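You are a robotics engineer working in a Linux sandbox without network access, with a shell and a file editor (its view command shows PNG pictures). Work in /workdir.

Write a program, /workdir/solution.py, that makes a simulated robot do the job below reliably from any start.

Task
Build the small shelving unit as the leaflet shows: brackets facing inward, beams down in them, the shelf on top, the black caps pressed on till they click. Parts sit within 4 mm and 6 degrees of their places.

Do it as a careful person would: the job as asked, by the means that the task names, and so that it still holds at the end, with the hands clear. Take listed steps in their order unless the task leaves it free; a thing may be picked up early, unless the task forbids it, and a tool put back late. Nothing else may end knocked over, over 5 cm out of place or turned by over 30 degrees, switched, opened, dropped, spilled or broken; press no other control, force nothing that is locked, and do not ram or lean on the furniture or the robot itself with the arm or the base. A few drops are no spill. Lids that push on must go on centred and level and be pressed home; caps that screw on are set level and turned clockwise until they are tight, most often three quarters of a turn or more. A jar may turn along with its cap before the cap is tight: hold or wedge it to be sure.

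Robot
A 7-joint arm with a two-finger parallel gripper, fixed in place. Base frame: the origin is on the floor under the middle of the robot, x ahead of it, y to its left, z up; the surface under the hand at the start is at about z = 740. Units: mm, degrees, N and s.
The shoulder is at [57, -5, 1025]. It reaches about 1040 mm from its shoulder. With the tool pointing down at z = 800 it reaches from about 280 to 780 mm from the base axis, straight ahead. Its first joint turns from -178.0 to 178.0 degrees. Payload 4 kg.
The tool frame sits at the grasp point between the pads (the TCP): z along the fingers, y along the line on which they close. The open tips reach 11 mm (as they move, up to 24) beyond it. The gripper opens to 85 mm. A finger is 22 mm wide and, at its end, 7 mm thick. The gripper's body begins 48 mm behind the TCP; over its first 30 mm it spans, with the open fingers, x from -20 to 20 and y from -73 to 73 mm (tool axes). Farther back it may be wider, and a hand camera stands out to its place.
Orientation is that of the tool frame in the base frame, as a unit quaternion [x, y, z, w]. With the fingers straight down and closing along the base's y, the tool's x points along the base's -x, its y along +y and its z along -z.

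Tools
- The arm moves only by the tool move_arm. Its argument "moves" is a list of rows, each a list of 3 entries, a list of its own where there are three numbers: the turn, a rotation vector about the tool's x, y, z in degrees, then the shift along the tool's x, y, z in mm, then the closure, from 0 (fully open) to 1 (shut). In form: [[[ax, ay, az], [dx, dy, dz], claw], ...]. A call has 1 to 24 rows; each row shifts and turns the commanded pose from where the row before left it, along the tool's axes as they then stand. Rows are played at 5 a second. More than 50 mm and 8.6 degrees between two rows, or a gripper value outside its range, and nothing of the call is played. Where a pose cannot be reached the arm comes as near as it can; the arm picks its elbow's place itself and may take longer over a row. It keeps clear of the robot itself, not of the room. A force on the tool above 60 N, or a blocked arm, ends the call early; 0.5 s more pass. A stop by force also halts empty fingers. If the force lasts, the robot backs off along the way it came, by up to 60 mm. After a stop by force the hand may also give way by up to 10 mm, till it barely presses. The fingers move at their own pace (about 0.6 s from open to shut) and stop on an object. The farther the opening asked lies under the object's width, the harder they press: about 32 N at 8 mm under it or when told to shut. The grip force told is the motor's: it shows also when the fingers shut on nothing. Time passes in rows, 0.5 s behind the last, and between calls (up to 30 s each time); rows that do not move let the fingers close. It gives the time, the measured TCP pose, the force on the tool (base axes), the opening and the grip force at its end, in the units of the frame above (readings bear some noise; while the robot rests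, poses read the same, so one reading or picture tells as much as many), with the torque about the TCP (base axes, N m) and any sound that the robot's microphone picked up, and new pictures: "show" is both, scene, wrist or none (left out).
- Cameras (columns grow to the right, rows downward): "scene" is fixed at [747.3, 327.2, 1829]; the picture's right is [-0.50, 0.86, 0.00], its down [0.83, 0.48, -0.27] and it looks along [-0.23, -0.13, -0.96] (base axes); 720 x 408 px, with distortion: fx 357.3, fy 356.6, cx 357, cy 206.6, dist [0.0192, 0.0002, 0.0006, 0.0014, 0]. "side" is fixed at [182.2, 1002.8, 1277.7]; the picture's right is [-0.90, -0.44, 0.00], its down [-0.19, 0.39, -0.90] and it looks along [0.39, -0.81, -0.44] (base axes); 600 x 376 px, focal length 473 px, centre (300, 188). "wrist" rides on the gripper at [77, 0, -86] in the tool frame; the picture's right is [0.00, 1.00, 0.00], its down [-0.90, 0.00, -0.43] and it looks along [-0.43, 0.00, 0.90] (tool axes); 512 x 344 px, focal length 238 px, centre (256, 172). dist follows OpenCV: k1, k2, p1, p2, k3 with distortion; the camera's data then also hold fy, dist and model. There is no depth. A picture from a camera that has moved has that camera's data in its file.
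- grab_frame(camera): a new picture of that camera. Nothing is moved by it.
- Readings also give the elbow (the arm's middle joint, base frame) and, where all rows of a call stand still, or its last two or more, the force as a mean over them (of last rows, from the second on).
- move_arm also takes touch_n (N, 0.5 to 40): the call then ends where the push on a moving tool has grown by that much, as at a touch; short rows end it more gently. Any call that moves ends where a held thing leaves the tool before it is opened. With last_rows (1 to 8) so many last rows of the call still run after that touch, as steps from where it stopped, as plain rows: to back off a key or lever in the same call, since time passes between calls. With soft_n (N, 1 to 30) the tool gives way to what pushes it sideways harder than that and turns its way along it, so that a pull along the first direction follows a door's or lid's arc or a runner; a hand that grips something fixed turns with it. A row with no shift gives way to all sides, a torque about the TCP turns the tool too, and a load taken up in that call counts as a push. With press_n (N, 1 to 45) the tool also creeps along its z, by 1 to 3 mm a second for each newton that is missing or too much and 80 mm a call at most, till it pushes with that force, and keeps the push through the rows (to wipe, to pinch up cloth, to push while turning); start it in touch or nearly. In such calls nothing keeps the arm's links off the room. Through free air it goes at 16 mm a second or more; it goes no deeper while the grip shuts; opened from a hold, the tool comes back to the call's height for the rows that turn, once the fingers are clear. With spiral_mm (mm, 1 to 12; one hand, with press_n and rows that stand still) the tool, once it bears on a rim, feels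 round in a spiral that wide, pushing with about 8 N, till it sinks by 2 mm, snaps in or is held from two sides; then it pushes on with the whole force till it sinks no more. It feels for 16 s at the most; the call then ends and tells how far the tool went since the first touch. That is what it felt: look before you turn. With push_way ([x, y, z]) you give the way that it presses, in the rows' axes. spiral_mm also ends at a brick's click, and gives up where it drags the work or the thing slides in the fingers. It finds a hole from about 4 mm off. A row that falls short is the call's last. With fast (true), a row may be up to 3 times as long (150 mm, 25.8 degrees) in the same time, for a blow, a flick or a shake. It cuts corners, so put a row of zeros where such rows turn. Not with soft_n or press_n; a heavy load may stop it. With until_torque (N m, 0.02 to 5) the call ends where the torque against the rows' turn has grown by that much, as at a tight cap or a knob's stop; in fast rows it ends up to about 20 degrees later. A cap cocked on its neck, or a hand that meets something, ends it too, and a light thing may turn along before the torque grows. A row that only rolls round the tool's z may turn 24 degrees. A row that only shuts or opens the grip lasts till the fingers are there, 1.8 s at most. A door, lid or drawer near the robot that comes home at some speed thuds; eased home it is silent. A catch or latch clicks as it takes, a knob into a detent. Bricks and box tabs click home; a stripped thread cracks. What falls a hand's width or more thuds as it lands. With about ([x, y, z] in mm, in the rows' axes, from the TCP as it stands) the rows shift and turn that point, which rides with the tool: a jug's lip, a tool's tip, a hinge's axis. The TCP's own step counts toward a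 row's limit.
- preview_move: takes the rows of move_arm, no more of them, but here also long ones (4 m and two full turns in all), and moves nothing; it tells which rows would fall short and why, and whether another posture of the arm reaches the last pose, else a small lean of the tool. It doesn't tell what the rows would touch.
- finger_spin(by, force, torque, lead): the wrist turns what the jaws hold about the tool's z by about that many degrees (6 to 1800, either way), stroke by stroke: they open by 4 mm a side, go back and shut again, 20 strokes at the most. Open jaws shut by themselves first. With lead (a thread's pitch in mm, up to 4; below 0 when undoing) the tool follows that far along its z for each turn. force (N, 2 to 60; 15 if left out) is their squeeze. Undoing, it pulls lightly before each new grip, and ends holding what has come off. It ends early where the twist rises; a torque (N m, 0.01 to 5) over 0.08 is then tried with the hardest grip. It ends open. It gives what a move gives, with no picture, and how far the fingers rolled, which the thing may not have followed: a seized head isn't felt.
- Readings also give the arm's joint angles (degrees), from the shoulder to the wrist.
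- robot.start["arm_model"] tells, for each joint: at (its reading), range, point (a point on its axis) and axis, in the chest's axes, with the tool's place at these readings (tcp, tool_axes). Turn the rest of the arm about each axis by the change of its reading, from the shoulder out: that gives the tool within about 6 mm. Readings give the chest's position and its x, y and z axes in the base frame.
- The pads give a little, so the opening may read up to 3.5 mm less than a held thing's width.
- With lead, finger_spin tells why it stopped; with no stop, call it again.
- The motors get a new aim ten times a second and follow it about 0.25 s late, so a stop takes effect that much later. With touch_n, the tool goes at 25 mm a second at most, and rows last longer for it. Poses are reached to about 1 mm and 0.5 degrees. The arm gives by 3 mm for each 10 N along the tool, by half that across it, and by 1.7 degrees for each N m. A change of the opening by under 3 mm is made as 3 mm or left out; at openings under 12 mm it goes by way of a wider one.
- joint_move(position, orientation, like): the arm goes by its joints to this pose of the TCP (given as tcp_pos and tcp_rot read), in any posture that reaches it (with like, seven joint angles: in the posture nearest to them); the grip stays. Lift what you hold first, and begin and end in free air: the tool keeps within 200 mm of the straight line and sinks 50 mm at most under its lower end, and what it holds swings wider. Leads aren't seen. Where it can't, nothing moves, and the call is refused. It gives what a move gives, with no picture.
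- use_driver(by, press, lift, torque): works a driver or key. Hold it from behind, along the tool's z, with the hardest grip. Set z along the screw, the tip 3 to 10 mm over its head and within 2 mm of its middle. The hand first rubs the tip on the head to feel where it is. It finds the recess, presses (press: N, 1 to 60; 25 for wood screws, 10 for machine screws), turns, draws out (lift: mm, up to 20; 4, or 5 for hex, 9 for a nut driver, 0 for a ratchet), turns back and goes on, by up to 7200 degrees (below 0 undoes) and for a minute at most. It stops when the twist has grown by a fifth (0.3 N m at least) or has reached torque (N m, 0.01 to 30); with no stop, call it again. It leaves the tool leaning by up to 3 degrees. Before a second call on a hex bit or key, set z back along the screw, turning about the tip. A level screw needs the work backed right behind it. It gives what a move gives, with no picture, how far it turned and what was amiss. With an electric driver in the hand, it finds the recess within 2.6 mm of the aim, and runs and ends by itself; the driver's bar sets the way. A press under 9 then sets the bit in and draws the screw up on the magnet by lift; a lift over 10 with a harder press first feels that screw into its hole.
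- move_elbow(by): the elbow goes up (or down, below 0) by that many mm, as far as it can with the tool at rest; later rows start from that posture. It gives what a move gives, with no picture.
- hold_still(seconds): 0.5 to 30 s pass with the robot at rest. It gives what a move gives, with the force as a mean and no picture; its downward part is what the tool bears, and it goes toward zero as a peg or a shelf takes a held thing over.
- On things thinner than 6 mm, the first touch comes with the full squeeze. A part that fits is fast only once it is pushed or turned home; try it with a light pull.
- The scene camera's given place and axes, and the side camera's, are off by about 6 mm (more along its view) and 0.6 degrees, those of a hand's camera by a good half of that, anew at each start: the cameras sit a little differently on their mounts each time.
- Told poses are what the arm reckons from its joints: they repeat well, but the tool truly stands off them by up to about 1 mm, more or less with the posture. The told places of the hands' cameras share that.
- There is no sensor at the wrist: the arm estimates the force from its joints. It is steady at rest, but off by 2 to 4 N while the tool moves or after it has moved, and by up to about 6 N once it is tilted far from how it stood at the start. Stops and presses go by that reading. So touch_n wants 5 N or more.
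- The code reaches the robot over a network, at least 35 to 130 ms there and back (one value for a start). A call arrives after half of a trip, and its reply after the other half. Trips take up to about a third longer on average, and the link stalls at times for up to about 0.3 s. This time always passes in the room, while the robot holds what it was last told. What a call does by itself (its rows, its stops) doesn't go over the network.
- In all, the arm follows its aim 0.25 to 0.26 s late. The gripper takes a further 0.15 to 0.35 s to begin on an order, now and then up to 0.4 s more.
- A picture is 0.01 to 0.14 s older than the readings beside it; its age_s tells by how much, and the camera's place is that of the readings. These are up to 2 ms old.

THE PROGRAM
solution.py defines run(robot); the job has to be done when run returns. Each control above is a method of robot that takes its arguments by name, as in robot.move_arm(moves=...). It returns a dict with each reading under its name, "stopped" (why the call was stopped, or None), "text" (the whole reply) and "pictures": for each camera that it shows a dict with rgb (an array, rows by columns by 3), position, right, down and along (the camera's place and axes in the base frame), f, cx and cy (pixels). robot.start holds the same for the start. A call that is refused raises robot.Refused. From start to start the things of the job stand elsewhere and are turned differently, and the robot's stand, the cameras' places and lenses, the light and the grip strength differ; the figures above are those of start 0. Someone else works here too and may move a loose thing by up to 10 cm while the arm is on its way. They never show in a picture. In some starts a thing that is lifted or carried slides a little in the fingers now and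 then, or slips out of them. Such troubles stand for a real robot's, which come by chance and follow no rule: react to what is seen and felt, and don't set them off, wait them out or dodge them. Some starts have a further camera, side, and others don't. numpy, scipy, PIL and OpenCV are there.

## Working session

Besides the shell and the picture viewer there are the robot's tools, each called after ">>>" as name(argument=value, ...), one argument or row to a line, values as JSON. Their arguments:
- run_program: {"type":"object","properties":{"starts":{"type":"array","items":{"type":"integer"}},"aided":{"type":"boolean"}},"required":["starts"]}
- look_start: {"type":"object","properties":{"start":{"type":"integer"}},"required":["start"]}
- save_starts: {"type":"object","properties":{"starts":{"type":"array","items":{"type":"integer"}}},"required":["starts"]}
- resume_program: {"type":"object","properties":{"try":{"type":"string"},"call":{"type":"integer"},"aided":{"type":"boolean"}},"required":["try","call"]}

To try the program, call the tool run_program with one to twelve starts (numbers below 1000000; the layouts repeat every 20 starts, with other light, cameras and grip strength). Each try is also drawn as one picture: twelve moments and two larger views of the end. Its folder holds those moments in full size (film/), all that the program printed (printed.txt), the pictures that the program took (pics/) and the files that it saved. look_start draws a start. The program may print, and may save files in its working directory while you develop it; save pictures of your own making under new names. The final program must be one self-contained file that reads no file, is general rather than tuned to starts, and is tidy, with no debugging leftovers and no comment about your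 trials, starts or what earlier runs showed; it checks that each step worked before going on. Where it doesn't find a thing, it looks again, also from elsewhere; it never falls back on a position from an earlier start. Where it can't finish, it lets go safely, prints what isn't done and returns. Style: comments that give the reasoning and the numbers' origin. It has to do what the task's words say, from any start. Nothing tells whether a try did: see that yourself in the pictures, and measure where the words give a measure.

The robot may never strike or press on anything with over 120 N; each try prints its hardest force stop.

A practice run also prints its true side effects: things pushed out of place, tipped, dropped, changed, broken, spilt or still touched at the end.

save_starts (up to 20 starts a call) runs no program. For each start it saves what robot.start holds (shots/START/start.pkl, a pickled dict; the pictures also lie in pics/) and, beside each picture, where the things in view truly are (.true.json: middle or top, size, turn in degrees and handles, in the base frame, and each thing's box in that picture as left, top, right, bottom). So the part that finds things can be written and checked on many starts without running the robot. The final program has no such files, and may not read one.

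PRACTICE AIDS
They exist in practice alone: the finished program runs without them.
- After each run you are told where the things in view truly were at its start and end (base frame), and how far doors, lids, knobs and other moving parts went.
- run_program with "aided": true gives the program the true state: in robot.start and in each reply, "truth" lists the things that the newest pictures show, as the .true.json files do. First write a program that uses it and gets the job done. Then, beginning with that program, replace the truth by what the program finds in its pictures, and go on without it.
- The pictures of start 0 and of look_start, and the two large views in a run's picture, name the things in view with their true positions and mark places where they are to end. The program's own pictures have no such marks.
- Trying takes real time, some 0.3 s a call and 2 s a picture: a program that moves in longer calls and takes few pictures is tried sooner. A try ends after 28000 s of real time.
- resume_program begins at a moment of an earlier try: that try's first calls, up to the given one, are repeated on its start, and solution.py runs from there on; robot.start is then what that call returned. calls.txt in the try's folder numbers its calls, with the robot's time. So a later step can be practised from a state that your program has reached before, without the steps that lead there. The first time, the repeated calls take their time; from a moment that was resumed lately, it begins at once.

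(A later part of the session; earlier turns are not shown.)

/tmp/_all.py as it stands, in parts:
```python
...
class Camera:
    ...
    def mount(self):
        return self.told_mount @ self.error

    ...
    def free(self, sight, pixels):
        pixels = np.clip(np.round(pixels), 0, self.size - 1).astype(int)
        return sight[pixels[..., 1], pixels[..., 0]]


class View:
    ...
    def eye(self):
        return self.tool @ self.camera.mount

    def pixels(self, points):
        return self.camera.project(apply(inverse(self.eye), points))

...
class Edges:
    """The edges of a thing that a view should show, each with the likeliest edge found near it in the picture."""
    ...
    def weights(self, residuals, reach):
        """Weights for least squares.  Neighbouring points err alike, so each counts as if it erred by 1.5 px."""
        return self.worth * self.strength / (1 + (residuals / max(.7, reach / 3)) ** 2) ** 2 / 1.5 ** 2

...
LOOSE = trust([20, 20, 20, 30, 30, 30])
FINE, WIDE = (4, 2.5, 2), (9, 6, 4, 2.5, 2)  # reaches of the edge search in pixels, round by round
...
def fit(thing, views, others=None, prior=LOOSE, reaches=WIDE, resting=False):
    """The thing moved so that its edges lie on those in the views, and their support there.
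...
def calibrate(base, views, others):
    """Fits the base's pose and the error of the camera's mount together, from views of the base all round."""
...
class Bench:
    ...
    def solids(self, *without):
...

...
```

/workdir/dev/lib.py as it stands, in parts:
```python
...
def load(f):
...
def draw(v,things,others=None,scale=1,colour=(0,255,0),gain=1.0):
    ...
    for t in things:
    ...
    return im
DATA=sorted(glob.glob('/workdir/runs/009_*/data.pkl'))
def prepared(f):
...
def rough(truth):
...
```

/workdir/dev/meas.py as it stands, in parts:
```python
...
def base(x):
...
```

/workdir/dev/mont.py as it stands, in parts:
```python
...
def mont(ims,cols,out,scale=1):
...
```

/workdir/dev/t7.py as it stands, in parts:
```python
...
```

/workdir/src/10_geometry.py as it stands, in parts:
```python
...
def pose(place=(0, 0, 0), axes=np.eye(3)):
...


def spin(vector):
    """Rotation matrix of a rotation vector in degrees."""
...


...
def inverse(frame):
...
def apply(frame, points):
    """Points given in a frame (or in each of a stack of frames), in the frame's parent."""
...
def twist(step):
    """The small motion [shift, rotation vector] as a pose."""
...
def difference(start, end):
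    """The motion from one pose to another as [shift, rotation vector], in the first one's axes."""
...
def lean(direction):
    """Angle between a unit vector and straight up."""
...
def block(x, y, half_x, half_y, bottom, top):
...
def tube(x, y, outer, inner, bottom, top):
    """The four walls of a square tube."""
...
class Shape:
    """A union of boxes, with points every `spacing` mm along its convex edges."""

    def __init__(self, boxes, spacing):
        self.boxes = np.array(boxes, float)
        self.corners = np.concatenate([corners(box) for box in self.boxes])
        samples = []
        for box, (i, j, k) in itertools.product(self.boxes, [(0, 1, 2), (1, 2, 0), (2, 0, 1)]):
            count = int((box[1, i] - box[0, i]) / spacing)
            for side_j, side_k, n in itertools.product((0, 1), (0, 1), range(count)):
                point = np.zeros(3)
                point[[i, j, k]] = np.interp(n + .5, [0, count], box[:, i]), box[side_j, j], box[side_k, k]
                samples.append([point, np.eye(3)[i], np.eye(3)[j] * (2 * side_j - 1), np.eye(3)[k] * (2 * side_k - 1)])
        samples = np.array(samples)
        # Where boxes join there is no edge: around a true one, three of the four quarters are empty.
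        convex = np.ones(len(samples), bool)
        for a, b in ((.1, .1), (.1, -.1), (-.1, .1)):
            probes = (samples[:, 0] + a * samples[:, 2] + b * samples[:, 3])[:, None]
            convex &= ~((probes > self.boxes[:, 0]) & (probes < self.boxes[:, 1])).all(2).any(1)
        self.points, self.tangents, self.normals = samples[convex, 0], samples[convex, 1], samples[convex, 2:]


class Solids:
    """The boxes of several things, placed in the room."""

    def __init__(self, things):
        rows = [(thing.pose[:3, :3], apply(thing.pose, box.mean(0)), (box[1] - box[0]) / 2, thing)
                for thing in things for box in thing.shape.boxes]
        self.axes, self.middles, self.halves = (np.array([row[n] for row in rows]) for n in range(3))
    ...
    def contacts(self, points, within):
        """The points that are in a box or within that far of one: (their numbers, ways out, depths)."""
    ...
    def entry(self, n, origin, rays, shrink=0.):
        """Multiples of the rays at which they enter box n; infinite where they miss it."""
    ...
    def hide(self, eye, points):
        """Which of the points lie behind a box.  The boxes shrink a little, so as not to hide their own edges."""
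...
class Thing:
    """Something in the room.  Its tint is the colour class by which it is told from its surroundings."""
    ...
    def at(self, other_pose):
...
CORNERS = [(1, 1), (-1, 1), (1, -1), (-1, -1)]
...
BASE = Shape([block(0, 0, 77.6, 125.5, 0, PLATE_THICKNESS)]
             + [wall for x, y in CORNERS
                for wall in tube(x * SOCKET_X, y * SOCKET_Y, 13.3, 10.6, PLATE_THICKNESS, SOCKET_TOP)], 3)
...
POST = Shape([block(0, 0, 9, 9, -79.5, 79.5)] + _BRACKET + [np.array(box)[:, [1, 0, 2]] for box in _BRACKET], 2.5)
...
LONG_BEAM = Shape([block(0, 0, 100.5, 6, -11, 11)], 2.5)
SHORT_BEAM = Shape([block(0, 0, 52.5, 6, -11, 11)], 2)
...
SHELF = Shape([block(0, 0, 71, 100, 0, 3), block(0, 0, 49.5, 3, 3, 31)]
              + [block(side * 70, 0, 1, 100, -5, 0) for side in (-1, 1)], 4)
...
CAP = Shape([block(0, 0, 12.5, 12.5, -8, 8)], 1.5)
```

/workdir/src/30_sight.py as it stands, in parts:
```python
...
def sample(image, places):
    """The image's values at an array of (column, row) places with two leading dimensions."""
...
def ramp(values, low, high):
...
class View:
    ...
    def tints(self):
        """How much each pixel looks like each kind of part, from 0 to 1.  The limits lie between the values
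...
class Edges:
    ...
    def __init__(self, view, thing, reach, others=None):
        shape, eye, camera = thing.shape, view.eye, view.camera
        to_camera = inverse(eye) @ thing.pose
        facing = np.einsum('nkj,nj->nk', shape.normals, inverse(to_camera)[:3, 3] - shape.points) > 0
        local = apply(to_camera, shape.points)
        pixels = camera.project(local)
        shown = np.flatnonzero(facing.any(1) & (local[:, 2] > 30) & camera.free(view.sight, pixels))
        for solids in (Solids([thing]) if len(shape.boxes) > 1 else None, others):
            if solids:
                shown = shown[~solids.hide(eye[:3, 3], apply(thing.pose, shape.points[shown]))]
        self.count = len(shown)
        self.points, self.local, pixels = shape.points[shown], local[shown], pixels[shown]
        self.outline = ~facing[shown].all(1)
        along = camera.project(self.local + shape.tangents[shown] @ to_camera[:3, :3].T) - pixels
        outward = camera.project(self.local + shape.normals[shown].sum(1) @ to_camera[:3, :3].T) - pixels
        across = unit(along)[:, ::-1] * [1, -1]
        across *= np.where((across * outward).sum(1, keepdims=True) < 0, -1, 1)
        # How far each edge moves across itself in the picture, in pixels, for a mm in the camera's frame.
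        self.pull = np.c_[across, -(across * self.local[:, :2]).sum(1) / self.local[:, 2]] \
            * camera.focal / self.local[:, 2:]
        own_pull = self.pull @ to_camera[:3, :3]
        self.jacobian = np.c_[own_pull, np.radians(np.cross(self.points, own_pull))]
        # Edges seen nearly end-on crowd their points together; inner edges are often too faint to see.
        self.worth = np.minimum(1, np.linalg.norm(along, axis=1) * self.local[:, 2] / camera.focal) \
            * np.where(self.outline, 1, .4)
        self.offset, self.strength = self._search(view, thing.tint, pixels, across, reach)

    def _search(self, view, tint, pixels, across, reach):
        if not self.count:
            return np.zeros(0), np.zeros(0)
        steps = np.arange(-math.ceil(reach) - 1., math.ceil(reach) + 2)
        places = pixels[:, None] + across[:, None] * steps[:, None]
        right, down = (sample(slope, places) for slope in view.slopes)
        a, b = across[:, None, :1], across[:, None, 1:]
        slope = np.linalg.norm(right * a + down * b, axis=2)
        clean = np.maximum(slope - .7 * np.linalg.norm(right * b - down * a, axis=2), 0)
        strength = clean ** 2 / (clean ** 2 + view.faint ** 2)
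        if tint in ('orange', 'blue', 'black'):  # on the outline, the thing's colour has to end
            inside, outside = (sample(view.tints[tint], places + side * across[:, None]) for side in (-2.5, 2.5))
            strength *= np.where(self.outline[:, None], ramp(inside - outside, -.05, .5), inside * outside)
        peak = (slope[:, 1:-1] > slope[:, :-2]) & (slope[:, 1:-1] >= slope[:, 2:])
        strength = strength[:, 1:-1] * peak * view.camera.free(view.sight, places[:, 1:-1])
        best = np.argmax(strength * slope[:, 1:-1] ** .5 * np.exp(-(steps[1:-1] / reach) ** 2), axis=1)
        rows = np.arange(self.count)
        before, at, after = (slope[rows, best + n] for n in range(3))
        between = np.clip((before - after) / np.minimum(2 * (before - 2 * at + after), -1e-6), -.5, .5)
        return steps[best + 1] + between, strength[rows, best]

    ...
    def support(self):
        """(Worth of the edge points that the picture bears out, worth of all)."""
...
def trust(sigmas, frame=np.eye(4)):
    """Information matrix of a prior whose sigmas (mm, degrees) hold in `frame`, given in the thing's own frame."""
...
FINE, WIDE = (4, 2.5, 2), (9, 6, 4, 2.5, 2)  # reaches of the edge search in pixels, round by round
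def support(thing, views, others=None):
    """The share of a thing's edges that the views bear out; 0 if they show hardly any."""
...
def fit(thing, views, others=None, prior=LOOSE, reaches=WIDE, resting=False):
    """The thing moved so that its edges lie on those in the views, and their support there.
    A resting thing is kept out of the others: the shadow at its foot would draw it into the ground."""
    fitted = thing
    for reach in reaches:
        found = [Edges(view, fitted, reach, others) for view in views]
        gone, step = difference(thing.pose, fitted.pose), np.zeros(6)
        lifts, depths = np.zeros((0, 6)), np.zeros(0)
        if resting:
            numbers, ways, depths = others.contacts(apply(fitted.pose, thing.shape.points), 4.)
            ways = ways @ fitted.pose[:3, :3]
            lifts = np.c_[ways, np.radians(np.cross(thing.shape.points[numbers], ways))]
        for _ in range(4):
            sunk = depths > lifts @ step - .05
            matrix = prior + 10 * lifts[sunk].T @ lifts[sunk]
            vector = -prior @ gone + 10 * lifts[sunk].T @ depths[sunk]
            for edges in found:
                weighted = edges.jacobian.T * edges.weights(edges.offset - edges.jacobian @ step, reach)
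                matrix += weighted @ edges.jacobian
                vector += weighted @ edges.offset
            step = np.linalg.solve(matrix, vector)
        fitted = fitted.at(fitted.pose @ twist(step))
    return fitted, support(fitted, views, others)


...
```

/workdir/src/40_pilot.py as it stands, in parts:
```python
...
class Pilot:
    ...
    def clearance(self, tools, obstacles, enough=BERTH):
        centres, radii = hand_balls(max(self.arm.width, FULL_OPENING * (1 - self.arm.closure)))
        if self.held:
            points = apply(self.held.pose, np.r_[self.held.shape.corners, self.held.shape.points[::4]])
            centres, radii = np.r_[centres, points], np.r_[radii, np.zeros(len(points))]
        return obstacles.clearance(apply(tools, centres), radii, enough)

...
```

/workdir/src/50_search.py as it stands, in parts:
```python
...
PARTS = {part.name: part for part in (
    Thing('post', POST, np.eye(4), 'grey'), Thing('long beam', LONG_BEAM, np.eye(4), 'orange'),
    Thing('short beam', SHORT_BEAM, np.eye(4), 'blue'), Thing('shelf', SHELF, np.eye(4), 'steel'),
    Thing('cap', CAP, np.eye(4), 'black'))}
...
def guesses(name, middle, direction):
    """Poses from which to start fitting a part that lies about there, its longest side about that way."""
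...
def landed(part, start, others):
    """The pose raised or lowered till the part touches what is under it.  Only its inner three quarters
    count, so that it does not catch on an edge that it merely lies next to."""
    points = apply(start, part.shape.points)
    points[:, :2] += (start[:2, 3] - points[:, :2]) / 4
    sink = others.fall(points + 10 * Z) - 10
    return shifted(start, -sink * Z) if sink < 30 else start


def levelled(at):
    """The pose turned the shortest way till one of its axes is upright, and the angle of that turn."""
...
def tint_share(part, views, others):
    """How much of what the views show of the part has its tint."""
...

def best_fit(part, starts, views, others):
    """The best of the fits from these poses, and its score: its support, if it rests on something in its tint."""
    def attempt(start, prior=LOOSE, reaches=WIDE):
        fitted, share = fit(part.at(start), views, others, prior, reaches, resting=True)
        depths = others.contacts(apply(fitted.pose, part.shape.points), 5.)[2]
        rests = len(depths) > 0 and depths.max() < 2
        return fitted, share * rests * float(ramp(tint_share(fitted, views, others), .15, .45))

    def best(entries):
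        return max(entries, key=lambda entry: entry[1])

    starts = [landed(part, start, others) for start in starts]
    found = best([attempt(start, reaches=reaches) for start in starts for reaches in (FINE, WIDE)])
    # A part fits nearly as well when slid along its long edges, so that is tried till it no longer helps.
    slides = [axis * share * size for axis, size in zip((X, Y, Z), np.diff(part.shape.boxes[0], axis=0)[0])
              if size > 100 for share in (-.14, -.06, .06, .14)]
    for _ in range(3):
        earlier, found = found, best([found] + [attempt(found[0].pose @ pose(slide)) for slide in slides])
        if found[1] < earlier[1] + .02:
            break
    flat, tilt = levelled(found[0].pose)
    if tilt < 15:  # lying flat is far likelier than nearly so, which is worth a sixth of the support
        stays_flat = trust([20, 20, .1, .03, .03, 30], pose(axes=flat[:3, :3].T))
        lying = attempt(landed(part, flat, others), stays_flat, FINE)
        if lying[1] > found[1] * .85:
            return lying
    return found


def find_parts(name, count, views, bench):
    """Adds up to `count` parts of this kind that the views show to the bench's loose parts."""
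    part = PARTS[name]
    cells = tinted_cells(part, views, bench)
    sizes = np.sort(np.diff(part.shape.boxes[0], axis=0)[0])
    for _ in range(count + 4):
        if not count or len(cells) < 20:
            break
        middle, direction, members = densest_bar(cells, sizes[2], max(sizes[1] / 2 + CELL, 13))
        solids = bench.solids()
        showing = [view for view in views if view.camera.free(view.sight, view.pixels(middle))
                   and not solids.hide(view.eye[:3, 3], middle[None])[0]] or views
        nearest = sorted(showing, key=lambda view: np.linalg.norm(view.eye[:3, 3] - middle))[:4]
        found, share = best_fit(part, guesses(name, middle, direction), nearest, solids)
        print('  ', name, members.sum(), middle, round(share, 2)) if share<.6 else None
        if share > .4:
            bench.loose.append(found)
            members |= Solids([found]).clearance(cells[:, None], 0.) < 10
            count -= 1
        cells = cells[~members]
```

```bash
cd /workdir/dev; python3 - <<'E'
p='../src/50_search.py'; s=open(p).read()
s=s.replace('''Only its inner three quarters
    count, so that it does not catch on an edge that it merely lies next to."""''','''It is taken 3 mm smaller
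    all round, so that it does not catch on an edge that it merely lies next to."""''')
s=s.replace("    points[:, :2] += (start[:2, 3] - points[:, :2]) / 4\n","    points -= 3 * np.sign(part.shape.points) @ start[:3, :3].T * [1, 1, 0]\n")
open(p,'w').write(s)
E
cat >> lib.py <<'E'
def crop(v,things,others,c,half=(45,35),scale=4,gain=1.):
    px=v.pixels(np.array(c,float)); im=draw(v,things,others,scale,gain=gain)
    x,y=np.clip(((px-half)*scale).astype(int),0,[(512-2*half[0])*scale,(344-2*half[1])*scale]); return im[y:y+2*half[1]*scale,x:x+2*half[0]*scale]
E
cat > t8.py <<'E'
from lib import *
ims=[]
for f,nm,k in ((DATA[0],'long beam',1),(DATA[8],'short beam',1),(DATA[7],'short beam',1)):
    st,s,cam,V,truth,bench=prepared(f)
    L=pickle.load(open(f'/tmp/loose{st}.pkl','rb')); bench.loose=[PARTS[n].at(p) for n,p in L if n=='post']
    r=[r for r in rough(truth) if r.name==nm][k]; S=bench.solids(); c=r.pose[:3,3]
    W=[v for v in V[:11] if cam.free(v.sight,v.pixels(c)) and not S.hide(v.eye[:3,3],c[None]+[0,0,8])[0]]
    W=sorted(W,key=lambda v:np.linalg.norm(v.eye[:3,3]-c))[:4]
    p,sc=fit(PARTS[nm].at(r.pose),W,S,LOOSE,FINE,True); print(st,difference(r.pose,p.pose),sc,tint_share(p,W,S),S.contacts(apply(p.pose,p.shape.points),5)[2].max(),len(W))
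    ims+=[crop(v,[p],S,c,(55,45),3) for v in (W*4)[:4]]
mont(ims,4,'../v/a.png',1)
E
python3 t8.py
```

```text
110 [-1.56  0.67  0.74 -0.   -0.23 -0.  ] 0.6656080995639699 0.9608231481232077 0.03269512230735927 4
63 [-0.25  0.33  0.21 -0.01  0.15  0.  ] 0.7333926409131896 0.9873344012515037 0.003162388274155603 4
41 [-1.53  0.14  0.47 -0.01  0.    0.02] 0.41204639868704 0.7057048358320263 0.0006007576761293265 4
```

View /workdir/v/a.png

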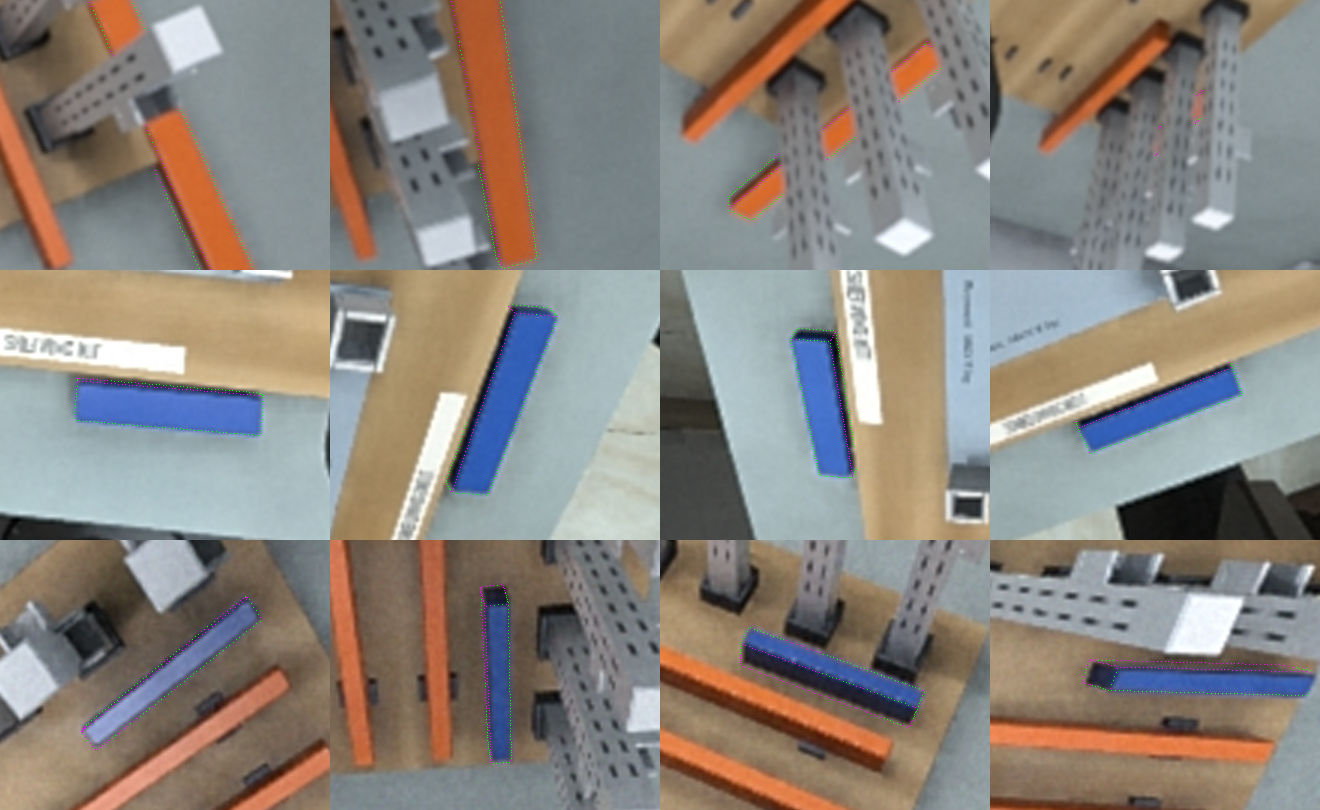

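```bash
cd /workdir/dev; python3 - <<'E'
p='../src/50_search.py'; s=open(p).read()
i=s.index("def best_fit"); j=s.index("def find_parts")
s=s[:i]+'''def best_fit(part, starts, views, others):
    """The best of the fits from these poses, and its score: its support, if it rests on something in its tint."""
    def scored(start, prior, reaches):
        fitted, share = fit(part.at(start), views, others, prior, reaches, resting=True)
        depths = others.contacts(apply(fitted.pose, part.shape.points), 5.)[2]
        rests = share > .25 and len(depths) > 0 and depths.max() < 2
        return fitted, share * float(ramp(tint_share(fitted, views, others), .15, .45)) if rests else 0

    def attempt(start, reaches):
        free, score = scored(start, LOOSE, reaches)
        flat, tilt = levelled(free.pose)
        if tilt > 15 or score < .3:
            return free, score * .87
        # Lying flat is far likelier than nearly so, which is worth an eighth of the score.
        stays_flat = trust([20, 20, .1, .03, .03, 30], pose(axes=flat[:3, :3].T))
        return best([scored(landed(part, flat, others), stays_flat, FINE), (free, score * .87)])

    def best(entries):
        return max(entries, key=lambda entry: entry[1])

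    found = best([attempt(landed(part, start, others), reaches) for start in starts for reaches in (FINE, WIDE)])
    # A part fits nearly as well when slid along its long edges, so that is tried till it no longer helps.
    slides = [axis * share * size for axis, size in zip((X, Y, Z), np.diff(part.shape.boxes[0], axis=0)[0])
              if size > 100 for share in (-.14, -.06, .06, .14)]
    for _ in range(3):
        earlier, found = found, best([found] + [attempt(found[0].pose @ pose(slide), WIDE) for slide in slides])
        if found[1] < earlier[1] + .02:
            break
    return found


'''+s[j:]
open(p,'w').write(s)
p='../src/30_sight.py'; s=open(p).read()
s=s.replace('''        if tint in ('orange', 'blue', 'black'):  # on the outline, the thing's colour has to end
            inside, outside = (sample(view.tints[tint], places + side * across[:, None]) for side in (-2.5, 2.5))
''','''        if tint in ('orange', 'blue', 'black'):  # on the outline, the thing's colour or its shaded side has to end
            inside, outside = (np.maximum(sample(view.tints[tint], at), .6 * sample(view.tints['black'], at))
                               for at in (places - 2.5 * across[:, None], places + 2.5 * across[:, None]))
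''')
open(p,'w').write(s)
E
(python3 t7.py 0 5 > /tmp/o1 &  python3 t7.py 5 10 > /tmp/o2; wait); cat /tmp/o1 /tmp/o2
```

```text
== 110
   shelf 9918 [613.29 331.83 764.87] 0.49
   short beam 646 [414.93 -75.69 761.3 ] 0.58
shelf 6.7/-8.3 t0/0 | long  0.7/0.7 t0/0 | long  1.7/0.7 t90/90 | short 1.4/0.9 t10/9 | short 1.0/0.7 t0/0 | cap 1.2/1.1 t31/30 | cap 1.3/0.7 t0/180 | cap 1.5/0.7 t0/0 | cap 0.9/0.7 t0/0 16
== 131
   shelf 9813 [662.69 431.89 764.74] 0.48
shelf 2.7/-8.5 t0/0 | long  1.6/0.5 t0/0 | long  1.0/0.5 t0/0 | short 0.9/0.5 t0/0 | short 1.5/0.5 t0/0 | cap 1.2/0.5 t0/180 | cap 1.3/0.5 t0/0 | cap 1.2/0.5 t0/0 | cap 1.0/0.5 t0/180 16
== 152
shelf 1.1/0.1 t5/5 | long  0.2/0.3 t0/0 | long  0.4/0.3 t0/0 | short 0.2/-0.3 t11/13 | short 1.0/0.3 t0/0 | cap 1.6/-4.7 t0/18 | cap 1.1/0.4 t0/0 | cap 0.9/0.3 t0/0 | cap 1.1/0.3 t0/0 15
== 196
   shelf 9950 [611.84 280.34 764.75] 0.5
   long beam 1414 [ 584.85 -265.85  768.66] 0.52
   cap 276 [575.44 413.32 756.15] 0.51
   cap 227 [415.59  66.93 755.99] 0.57
shelf 3.0/-8.4 t0/0 | long  1.1/0.6 t0/0 | long  1.8/0.6 t0/0 | short 3.5/0.3 t9/12 | short 1.7/0.6 t0/0 | cap 2.1/0.3 t26/27 | cap 0.8/0.5 t28/27 | cap 1.6/0.6 t0/0 | cap 1.2/0.6 t0/0 15
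== 20
   shelf 10078 [562.54 382.4  764.64] 0.49
   short beam 386 [ 444.51 -159.54  765.57] 0.58
shelf 6.4/-8.8 t0/0 | long  0.5/0.2 t90/90 | long  0.6/0.2 t0/0 | short 1.1/0.2 t0/0 | short 0.5/0.2 t0/0 | cap 0.8/0.1 t27/30 | cap 0.8/0.2 t0/0 | cap 0.8/0.2 t0/0 | cap 1.2/0.2 t0/0 16
== 218
   shelf 10079 [664.51 384.53 765.21] 0.47
   short beam 564 [ 511.5  -257.67  763.32] 0.53
   cap 237 [464.09 362.6  755.16] 0.53
shelf 3.5/-8.2 t0/0 | long  1.2/0.7 t0/0 | long  0.8/0.7 t0/0 | short 2.0/0.4 t9/9 | short 1.8/0.7 t0/0 | cap 2.8/2.7 t38/26 | cap 2.4/0.8 t0/0 | cap 1.8/0.8 t0/0 | cap 1.0/0.8 t0/0 15
== 41
   shelf 9965 [463.67 279.03 764.68] 0.51
   short beam 432 [ 472.22 -319.14  765.62] 0.49
shelf 4.8/-8.6 t0/0 | long  1.7/0.5 t0/0 | long  1.2/0.5 t0/0 | short 1.0/0.5 t0/0 | short 2.1/0.5 t0/0 | cap 1.3/0.4 t0/0 | cap 0.7/0.4 t0/0 | cap 1.1/0.4 t0/0 | cap 0.9/0.5 t0/0 17
== 63
   shelf 9766 [561.72 331.84 764.72] 0.49
shelf 2.0/-8.7 t0/0 | long  1.3/0.3 t0/0 | long  1.2/0.3 t0/0 | short 0.3/0.3 t90/90 | short 1.1/0.3 t0/0 | cap 0.9/0.3 t0/0 | cap 1.3/0.3 t0/0 | cap 0.3/0.3 t0/0 | cap 0.7/0.3 t0/0 16
== 86
   shelf 9824 [463.08 230.01 764.79] 0.47
   short beam 790 [ 263.84 -186.91  759.83] 0.55
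   cap 266 [342.37 360.24 756.18] 0.54
   cap 258 [268.77  82.15 755.85] 0.54
shelf 2.7/-8.6 t0/0 | long  2.6/0.4 t0/0 | long  1.4/0.4 t0/0 | short 4.3/0.2 t12/13 | short 3.0/0.4 t0/0 | cap 0.9/0.4 t0/0 | cap 1.5/0.2 t31/29 | cap 1.6/0.4 t0/0 | cap 3.0/0.4 t0/0 16
```

```bash
cd /workdir/dev; python3 - <<'E'
p='../src/10_geometry.py'; s=open(p).read()
s=s.replace('''samples[convex, 1], samples[convex, 2:]
''','''samples[convex, 1], samples[convex, 2:]

    @functools.cached_property
    def skin(self):
        """Points for testing contact: those on the edges, and a grid of 10 mm over the boxes."""
        grids = [itertools.product(*(np.linspace(low, high, 2 + int((high - low) / 10)) for low, high in box.T))
                 for box in self.boxes]
        return np.r_[self.points, list(itertools.chain(*grids))]
''')
open(p,'w').write(s)
p='../src/30_sight.py'; s=open(p).read()
s=s.replace("others.contacts(apply(fitted.pose, thing.shape.points), 4.)","others.contacts(apply(fitted.pose, thing.shape.skin), 4.)").replace("np.cross(thing.shape.points[numbers], ways)","np.cross(thing.shape.skin[numbers], ways)")
open(p,'w').write(s)
p='../src/50_search.py'; s=open(p).read()
s=s.replace("points = apply(start, part.shape.points)\n    points -= 3 * np.sign(part.shape.points)","points = apply(start, part.shape.skin)\n    points -= 3 * np.sign(part.shape.skin)").replace("others.contacts(apply(fitted.pose, part.shape.points), 5.)","others.contacts(apply(fitted.pose, part.shape.skin), 5.)")
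open(p,'w').write(s)
p='../src/40_pilot.py'; s=open(p).read()
s=s.replace("np.r_[self.held.shape.corners, self.held.shape.points[::4]]","np.r_[self.held.shape.corners, self.held.shape.skin[::5]]")
open(p,'w').write(s)
E
(python3 t7.py 0 5 > /tmp/o1 &  python3 t7.py 5 10 > /tmp/o2; wait); cat /tmp/o1 /tmp/o2 | grep shelf | cut -c1-40
cat > t9.py <<'E'
from lib import *
ims=[]
for f in DATA[int(sys.argv[1]):int(sys.argv[2])]:
    st,s,cam,V,truth,bench=prepared(f)
    if len(V)<11: continue
    bench.loose=[PARTS[n].at(p) for n,p in pickle.load(open(f'/tmp/loose{st}.pkl','rb'))]
    R=rough(truth); out=[]
    for k,r in enumerate(R):
        W=[v for v in V if v.tag.startswith(f'{k} ')]
        if not W or 'post'==r.name[-4:]: continue
        p=min(bench.loose,key=lambda p:np.linalg.norm(r.pose[:3,3]-p.pose[:3,3])); S=bench.solids(p)
        long=p.pose[:3,{'shelf':1}.get(p.name,0)]
        q,sc=best_fit(p,[p.pose]+guesses(p.name,p.pose[:3,3],long),W,S); d=q.pose[:3,3]-r.pose[:3,3]
        out.append('%s %.1f/%.1f t%d/%d %.2f'%(p.name[:5],np.linalg.norm(d[:2]),d[2],round(lean(q.pose[:3,2])),r.tilt,sc))
        if p.name=='cap':
            for v in W:
                im=crop(v,[q],S,q.pose[:3,3],(32,32),2,1.6); cv2.putText(im,f'{st} {r.tilt}',(2,10),0,.35,(0,255,255)); ims.append(im)
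            pickle.dump((q.pose,r.tilt,sc),open(f'/tmp/cap_{st}_{k}.pkl','wb'))
    print(st,' | '.join(out))
mont(ims,8,f'/tmp/c{sys.argv[1]}.png',1)
E
(python3 t9.py 0 5 > /tmp/o1 &  python3 t9.py 5 10 > /tmp/o2; wait); cat /tmp/o1 /tmp/o2; python3 -c "
import cv2;from mont import mont;mont([cv2.imread('/tmp/c0.png'),cv2.imread('/tmp/c5.png')],2,'../v/a.png')"
```

```text
shelf 1.0/0.7 t0/0 | long  0.7/0.7 t0/0 
shelf 1.1/0.5 t0/0 | long  1.6/0.5 t0/0 
shelf 1.1/0.1 t5/5 | long  0.2/0.3 t0/0 
shelf 2.4/0.6 t0/0 | long  1.1/0.6 t0/0 
shelf 0.8/0.2 t0/0 | long  0.4/0.2 t90/9
shelf 0.9/0.7 t0/0 | long  1.3/0.7 t0/0 
shelf 1.7/0.4 t0/0 | long  1.7/0.5 t0/0 
shelf 0.8/0.3 t0/0 | long  1.3/0.3 t0/0 
shelf 0.2/0.4 t0/0 | long  2.6/0.4 t0/0 
110 long  3.3/0.7 t0/0 0.59 | long  1.2/0.7 t90/90 0.77 | short 1.4/1.2 t5/0 0.46 | short 2.6/1.2 t9/9 0.48 | shelf 1.1/0.7 t0/0 0.85 | cap 2.7/1.6 t29/30 0.24 | cap 0.3/0.7 t0/0 0.48 | cap 1.7/0.7 t0/180 0.26 | cap 2.0/7.6 t43/0 0.23
131 long  1.1/0.5 t0/0 0.59 | long  1.8/0.5 t0/0 0.59 | short 1.0/0.5 t0/0 0.61 | short 1.9/0.5 t0/0 0.58 | shelf 1.3/0.5 t0/0 0.84 | cap 1.4/0.5 t0/180 0.73 | cap 1.2/0.5 t0/0 0.49 | cap 1.0/0.5 t0/0 0.43 | cap 1.1/0.5 t0/180 0.70
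152 long  2.3/0.3 t0/0 0.55 | long  0.3/0.3 t0/0 0.59 | short 0.6/0.3 t0/0 0.44 | short 1.5/0.0 t12/13 0.45 | shelf 0.9/-0.1 t5/5 0.73 | cap 0.2/-0.4 t23/18 0.37 | cap 2.7/0.4 t0/0 0.35 | cap 0.8/0.3 t0/0 0.63 | cap 1.1/0.3 t0/0 0.52
196 long  2.7/0.6 t0/0 0.52 | long  0.7/0.6 t0/0 0.54 | short 1.2/-0.2 t9/12 0.45 | short 0.6/0.6 t0/0 0.53 | shelf 2.0/0.6 t0/0 0.81 | cap 2.4/0.4 t25/27 0.00 | cap 1.1/0.6 t0/0 0.41 | cap 1.5/1.2 t33/27 0.47 | cap 1.3/0.6 t0/0 0.42
20 long  0.8/0.2 t90/90 0.79 | long  1.2/0.2 t0/0 0.43 | short 1.2/0.2 t0/0 0.49 | short 1.2/0.2 t0/0 0.65 | shelf 0.8/0.2 t0/0 0.80 | cap 0.4/0.2 t0/0 0.47 | cap 0.8/0.2 t0/0 0.50 | cap 0.3/0.1 t27/30 0.51 | cap 1.3/0.2 t0/0 0.49
218 long  2.1/0.7 t0/0 0.50 | long  1.4/0.7 t0/0 0.53 | short 3.1/0.7 t0/0 0.36 | short 1.0/0.4 t9/9 0.53 | shelf 1.0/0.7 t0/0 0.68 | cap 1.9/0.8 t0/0 0.36 | cap 1.1/0.8 t0/0 0.50 | cap 1.9/0.8 t0/0 0.30 | cap 2.2/2.3 t13/26 0.38
41 long  1.9/0.5 t0/0 0.53 | long  1.1/0.5 t0/0 0.55 | short 2.1/0.5 t0/0 0.51 | short 1.4/0.5 t0/0 0.62 | shelf 1.4/0.4 t0/0 0.79 | cap 0.7/0.4 t0/0 0.00 | cap 3.0/0.4 t0/0 0.00 | cap 1.8/0.4 t0/0 0.42 | cap 0.1/0.5 t0/0 0.46
63 long  1.1/0.3 t0/0 0.51 | long  0.2/0.3 t0/0 0.63 | short 0.9/0.3 t0/0 0.41 | short 0.6/0.3 t90/90 0.62 | shelf 1.6/0.3 t0/0 0.83 | cap 1.8/0.3 t0/0 0.32 | cap 1.6/0.3 t0/0 0.34 | cap 1.1/0.3 t0/0 0.48 | cap 0.8/0.3 t0/0 0.53
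86 long  2.4/0.4 t0/0 0.57 | long  2.6/0.4 t0/0 0.56 | short 1.3/0.4 t0/0 0.33 | short 1.0/0.1 t11/13 0.38 | shelf 1.8/0.4 t0/0 0.71 | cap 1.0/0.4 t0/0 0.25 | cap 1.8/0.4 t0/0 0.39 | cap 2.4/0.9 t9/29 0.25 | cap 9.0/10.1 t44/0 0.28
```

View /workdir/v/a.png

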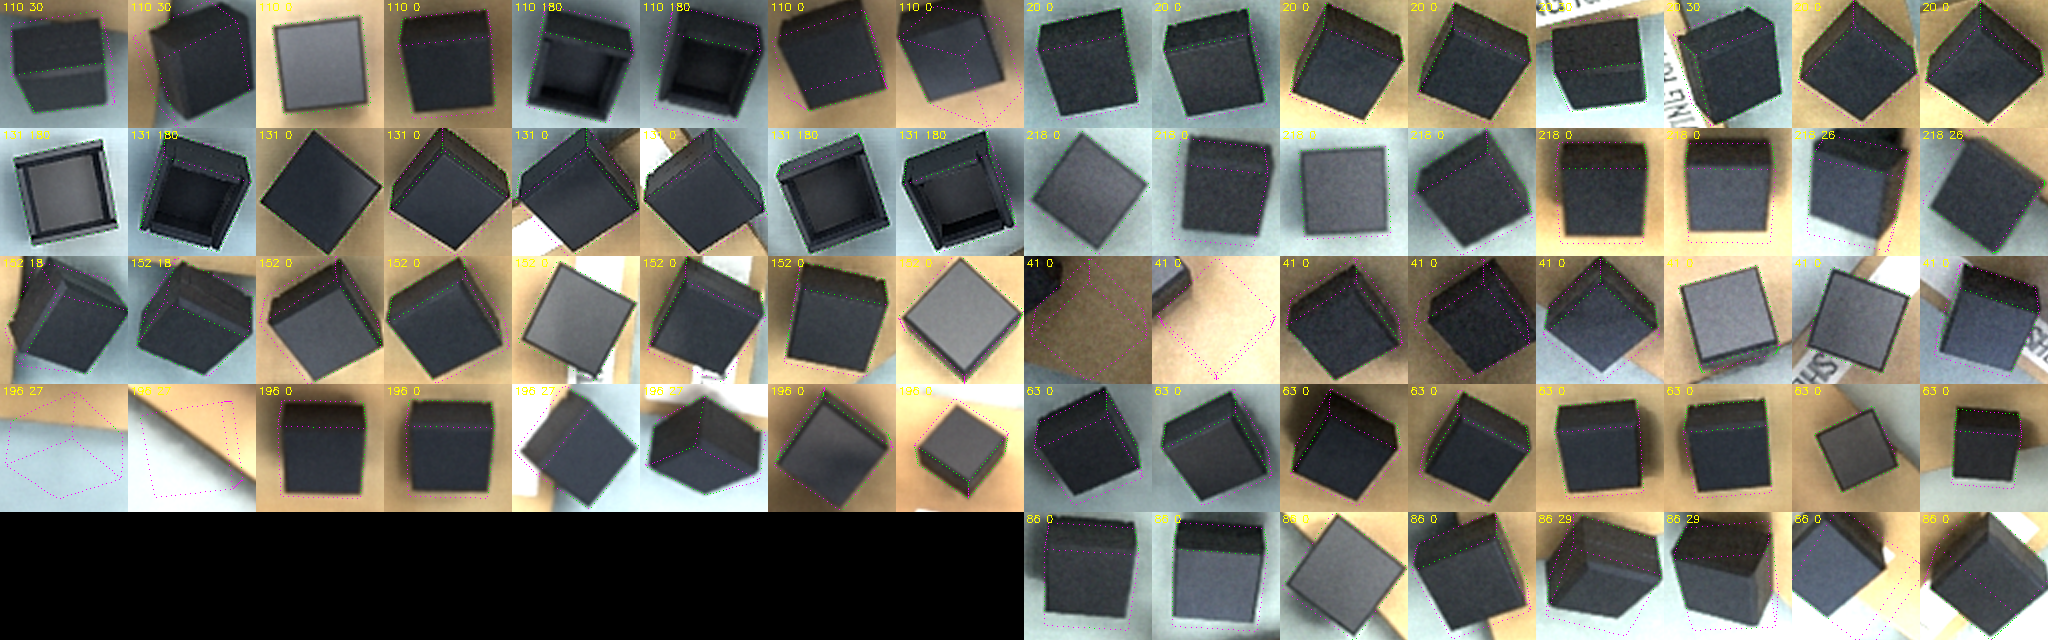

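```bash
cd /workdir/dev; python3 - <<'E'
p='../src/10_geometry.py'; s=open(p).read()
s=s.replace('''    """A union of boxes, with points every `spacing` mm along its convex edges."""

    def __init__(self, boxes, spacing):''','''    """A union of boxes, with points every `spacing` mm along its convex edges.
    The edges are chamfered by `bevel` mm, those of thin boxes by a fifth of their thickness."""

    def __init__(self, boxes, spacing, bevel=1.2):''')
s=s.replace('''                samples.append([point, np.eye(3)[i], np.eye(3)[j] * (2 * side_j - 1), np.eye(3)[k] * (2 * side_k - 1)])
''','''                samples.append([point, np.eye(3)[i], np.eye(3)[j] * (2 * side_j - 1), np.eye(3)[k] * (2 * side_k - 1)])
                bevels.append(min(bevel, min(box[1] - box[0]) / 5))
''').replace("        samples = []\n","        samples, bevels = [], []\n")
s=s.replace('''samples[convex, 1], samples[convex, 2:]
''','''samples[convex, 1], samples[convex, 2:]
        self.bevels = np.array(bevels)[convex]
''')
open(p,'w').write(s)
p='../src/30_sight.py'; s=open(p).read()
s=s.replace('''        facing = np.einsum('nkj,nj->nk', shape.normals, inverse(to_camera)[:3, 3] - shape.points) > 0
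        local = apply(to_camera, shape.points)
''','''        heights = np.einsum('nkj,nj->nk', shape.normals, inverse(to_camera)[:3, 3] - shape.points)
        facing = heights > 0
        # Of a chamfer's two edges, the outline is the one on the face that is seen more edge-on.
        blend = np.where(facing.all(1, keepdims=True), .5, abs(heights) > abs(heights[:, ::-1]))
        local = apply(to_camera, shape.points - np.einsum('nk,nkj->nj', blend * shape.bevels[:, None], shape.normals))
''')
open(p,'w').write(s)
E
cat > t10.py <<'E'
from lib import *
sets={}
for f in DATA:
    st,s,cam,V,truth,bench=prepared(f)
    if len(V)<11: continue
    bench.loose=[PARTS[n].at(p) for n,p in pickle.load(open(f'/tmp/loose{st}.pkl','rb'))]
    sets.setdefault('base',[]).append((bench.base,V[:5]+V[9:10],None))
    for k,r in enumerate(rough(truth)):
        W=[v for v in V if v.tag.startswith(f'{k} ')]
        if not W or r.tilt not in (0,180): continue
        p=min(bench.loose,key=lambda p:np.linalg.norm(r.pose[:3,3]-p.pose[:3,3])); S=bench.solids(p)
        if support(p,W,S)>.1: sets.setdefault(p.name+('up' if r.tilt else ''),[]).append((p,W,S))
def ev(name,shape):
    R=[]
    for p,W,S in sets[name]:
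        q=Thing(p.name,shape,p.pose,p.tint); q2,sc=fit(q,W,S,trust([5,5,2,.1,.1,5]),(6,4,2.5,2)); R.append((sc,(q2.pose[2,3]-p.pose[2,3])))
    return np.mean(R,0).round(3)
for b in (0,.6,.9,1.2,1.5,1.8):
    out=[b]
    for nm,sh in (('long beam',LONG_BEAM),('short beam',SHORT_BEAM),('cap',CAP),('capup',CAP),('post',POST),('shelf',SHELF),('base',BASE)):
        bx=sh.boxes.copy()
        if nm=='post': bx[0,:,2]=[-80,80]
        out.append((nm[:5],ev(nm,Shape(bx,2.5,b))))
    print(*[o if not isinstance(o,tuple) else '%s %.2f %+.1f |'%(o[0],*o[1]) for o in out])
E
python3 t10.py
```

```text
0 long  0.69 -2.4 | short 0.64 -2.2 | cap 0.66 -2.9 | capup 0.77 -1.6 | post 0.69 -1.2 | shelf 0.79 -1.1 | base 0.78 -0.6 |
0.6 long  0.73 -2.1 | short 0.67 -1.7 | cap 0.67 -2.6 | capup 0.76 -1.3 | post 0.68 -0.8 | shelf 0.80 -0.5 | base 0.78 +0.0 |
0.9 long  0.73 -1.7 | short 0.67 -1.5 | cap 0.67 -2.4 | capup 0.75 -1.1 | post 0.68 -0.7 | shelf 0.80 -0.5 | base 0.78 +0.2 |
1.2 long  0.74 -1.4 | short 0.68 -1.2 | cap 0.67 -2.2 | capup 0.72 -0.8 | post 0.67 -0.6 | shelf 0.80 -0.4 | base 0.78 +0.5 |
1.5 long  0.74 -1.0 | short 0.69 -0.9 | cap 0.66 -1.9 | capup 0.69 -0.5 | post 0.66 -0.6 | shelf 0.80 -0.4 | base 0.78 +0.7 |
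1.8 long  0.74 -0.7 | short 0.70 -0.7 | cap 0.66 -1.7 | capup 0.66 -0.2 | post 0.65 -0.5 | shelf 0.80 -0.4 | base 0.78 +0.7 |
```

```bash
cd /workdir/dev; python3 - <<'E'
s=open('t10.py').read()
s=s[:s.index('def ev(')]+'''
def ev(name,shape):
    R=[];D=[]
    for p,W,S in sets[name]:
        q=Thing(p.name,shape,p.pose,p.tint); ps=[]
        for v in W:
            q2,sc=fit(q,[v],S,trust([5,5,.1,.05,.05,5]),(6,4,2.5,2)); e=Edges(v,q2,2,S); w=e.worth*e.strength*e.outline
            R.append((sc,(w*e.offset).sum()/max(w.sum(),1e-3),np.sqrt((w*e.offset**2).sum()/max(w.sum(),1e-3)))); ps.append(q2.pose[:3,3])
        D.append(np.linalg.norm(ps[0]-ps[1]))
    return [*np.mean(R,0),np.median(D)]
for b in (0,.8,1.2,1.6,2.0,2.4):
    out=[b]
    for nm,sh in (('long beam',LONG_BEAM),('short beam',SHORT_BEAM),('cap',CAP),('capup',CAP),('post',POST)):
        bx=sh.boxes.copy()
        if nm=='post': bx[0,:,2]=[-80,80]
        out.append((nm[:5],ev(nm,Shape(bx,2.5,b))))
    print(*[o if not isinstance(o,tuple) else '%s %.2f %+.2f %.2f d%.1f |'%(o[0],*o[1]) for o in out])
'''
open('t10.py','w').write(s)
E
python3 t10.py
```

```text
0 long  0.56 -0.56 0.95 d2.0 | short 0.54 -0.45 0.85 d1.9 | cap 0.49 -0.39 0.89 d2.3 | capup 0.74 -0.20 0.41 d1.1 | post 0.70 -0.36 0.82 d1.2 |
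0.8 long  0.65 -0.51 0.83 d1.3 | short 0.59 -0.38 0.73 d1.5 | cap 0.59 -0.44 0.78 d2.2 | capup 0.76 -0.06 0.30 d0.8 | post 0.72 -0.26 0.73 d1.0 |
1.2 long  0.68 -0.45 0.73 d1.2 | short 0.61 -0.33 0.66 d1.5 | cap 0.63 -0.35 0.64 d2.1 | capup 0.75 +0.01 0.35 d0.8 | post 0.71 -0.19 0.75 d1.1 |
1.6 long  0.70 -0.37 0.67 d1.0 | short 0.63 -0.30 0.62 d1.4 | cap 0.65 -0.22 0.54 d2.0 | capup 0.74 +0.06 0.41 d1.0 | post 0.70 -0.16 0.76 d1.1 |
2.0 long  0.72 -0.29 0.66 d1.0 | short 0.65 -0.27 0.63 d1.0 | cap 0.66 -0.11 0.52 d1.8 | capup 0.74 +0.08 0.44 d1.3 | post 0.70 -0.11 0.76 d1.1 |
2.4 long  0.72 -0.20 0.68 d0.9 | short 0.66 -0.19 0.63 d0.6 | cap 0.65 +0.01 0.58 d1.6 | capup 0.74 +0.12 0.44 d1.1 | post 0.69 -0.07 0.77 d1.1 |
```

```bash
cd /workdir/dev; cat > t11.py <<'E'
from lib import *
import lib
runs=[prepared(f) for f in DATA]
def mk(hx=78,hy=126,pt=8,so=13.3,si=10.6,top=34,b=1.2,sx=62,sy=110):
    return Shape([block(0,0,hx,hy,0,pt)]+[w for x,y in CORNERS for w in tube(x*sx,y*sy,so,si,pt,top)],3,b)
def ev(**k):
    sh=mk(**k); R=[]
    for st,s,cam,V,truth,bench in runs:
        e0=cam.error.copy()
        W=V[:5]+[v for v in V[5:] if cam.free(v.sight,v.pixels(bench.base.pose[:3,3]))][:3]
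        b,sc=calibrate(Thing('base',sh,bench.base.pose),V[:5],None); R.append((sc,b.pose[2,3]-749,difference(np.eye(4),cam.error)[2])); cam.error=e0
    print(k,np.mean(R,0).round(3),np.std(R,0).round(2))
ev(hx=77.6,hy=125.5,b=0); ev(b=0); ev(b=.8); ev(); ev(b=1.6)
for so,si in ((13,10.3),(13.5,10.6),(13.3,11),(13.3,10.2),(13.6,11),(14,11)): ev(so=so,si=si)
ev(top=33.5); ev(top=34.5); ev(pt=7.5);ev(pt=8.5)
E
python3 t11.py
```

```text
{'hx': 77.6, 'hy': 125.5, 'b': 0} [0.81 0.47 3.31] [0.03 0.16 4.54]
{'b': 0} [0.79 0.33 1.85] [0.03 0.14 4.62]
{'b': 0.8} [0.79 0.58 2.52] [0.03 0.16 4.61]
{} [0.8  0.71 2.93] [0.03 0.17 4.6 ]
{'b': 1.6} [0.8  0.83 3.31] [0.03 0.18 4.58]
{'so': 13, 'si': 10.3} [0.79 0.7  2.94] [0.03 0.16 4.57]
{'so': 13.5, 'si': 10.6} [0.8  0.72 3.05] [0.03 0.18 4.61]
{'so': 13.3, 'si': 11} [0.79 0.73 2.74] [0.03 0.16 4.6 ]
{'so': 13.3, 'si': 10.2} [0.81 0.68 3.28] [0.03 0.19 4.6 ]
{'so': 13.6, 'si': 11} [0.79 0.7  2.92] [0.03 0.17 4.63]
{'so': 14, 'si': 11} [0.79 0.59 3.03] [0.03 0.19 4.71]
{'top': 33.5} [0.79 0.7  2.75] [0.03 0.16 4.61]
{'top': 34.5} [0.8  0.71 3.06] [0.03 0.19 4.58]
{'pt': 7.5} [0.8  0.88 3.36] [0.03 0.2  4.56]
{'pt': 8.5} [0.79 0.54 2.43] [0.03 0.15 4.62]
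```

```bash
cd /workdir/dev; cat > t12.py <<'E'
from lib import *
def bundle(cam,items,rounds=(5,4,3,2,2)):
    # items: [thing, views, others]; unknown: mount(6), dz, per thing (x,y,yaw)
    n=7+3*len(items); dz=0
    for reach in rounds:
        F=[[Edges(v,t,reach,S) for v in W] for t,W,S in items]; step=np.zeros(n)
        for _ in range(4):
            A=np.eye(n)*1e-3; b=np.zeros(n)
            for k,(es,(t,W,S)) in enumerate(zip(F,items)):
                R=t.pose[:3,:3].T
                for e in es:
                    J=np.zeros((e.count,n)); J[:,:3]=-e.pull; J[:,3:6]=-np.radians(np.cross(e.local,e.pull))
                    Jt=e.jacobian[:,:3]@R; J[:,6]=Jt[:,2]; J[:,7+3*k:9+3*k]=Jt[:,:2]; J[:,9+3*k]=e.jacobian[:,3:]@R[:,2]
                    w=e.weights(e.offset-J@step,reach); w=w/max(1,w.sum()/15); A+=(J.T*w)@J; b+=(J.T*w)@e.offset
            step=np.linalg.solve(A,b)
        cam.error=cam.error@twist(step[:6]); dz+=step[6]
        for k,it in enumerate(items):
            t=it[0]; it[0]=t.at(pose(t.pose[:3,3]+[*step[7+3*k:9+3*k],step[6]],spin(step[9+3*k]*Z)@t.pose[:3,:3]))
    return dz
B2=Shape([block(0,0,78,126,0,8)]+[w for x,y in CORNERS for w in tube(x*62,y*110,13.3,10.3,8,34)],3,float(sys.argv[2]))
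out=[]
for f in DATA:
    st,s,cam,V,truth,bench=prepared(f)
    if len(V)<11: continue
    bench.loose=[PARTS[n].at(p) for n,p in pickle.load(open(f'/tmp/loose{st}.pkl','rb'))]
    S=Solids(bench.loose); e0=difference(np.eye(4),cam.error); z0=bench.base.pose[2,3]-749
    items=[[Thing('base',B2,bench.base.pose),V,S]]
    for p in bench.loose:
        if levelled(p.pose)[1]<1 and p.name!='cap': items.append([Thing(p.name,Shape(p.shape.boxes,3,float(sys.argv[1])),p.pose,p.tint),V,bench.solids(p)])
    dz=bundle(cam,items); e1=difference(np.eye(4),cam.error)
    sc=np.mean([support(*it) for it in items])
    out.append(np.r_[e1-e0,z0+dz,sc,e1[2]]); print(st,out[-1])
print(np.mean(out,0),np.std(out,0))
E
(python3 t12.py 1.2 1.2 > /tmp/o1 & python3 t12.py 1.8 0.6 >/tmp/o2; wait); cat /tmp/o1; tail -1 /tmp/o2
```

```text
110 [ 0.39  1.91  0.11  0.2  -0.02 -0.1   0.21  0.7   7.93]
131 [ 0.44 -0.39  0.41 -0.07 -0.03  0.06 -0.06  0.79  8.06]
152 [-0.42  0.73 -0.39  0.03  0.05 -0.03 -0.31  0.74  6.3 ]
196 [-0.03  0.28 -0.93 -0.03  0.   -0.48  0.58  0.74 -0.41]
20 [-0.53  0.29  0.3  -0.07  0.08 -0.12  0.13  0.72  3.77]
218 [-2.15  3.12 -0.84  0.33  0.36 -0.22  0.05  0.61  4.52]
41 [-0.36  1.27 -0.04  0.1   0.08 -0.31 -0.11  0.69 -1.81]
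63 [-0.66  1.62 -0.71  0.11  0.09 -0.09  0.93  0.71 -5.69]
86 [ 1.91  2.14 -0.68  0.29 -0.32  0.34 -0.32  0.72  8.39]
[-0.16  1.22 -0.31  0.1   0.03 -0.1   0.12  0.71  3.45] [1.02 1.04 0.49 0.14 0.17 0.22 0.39 0.05 4.73]
[-0.2   1.3  -0.29  0.11  0.03 -0.1   0.3   0.7   3.47] [1.03 1.1  0.5  0.15 0.17 0.22 0.32 0.04 4.69]
```

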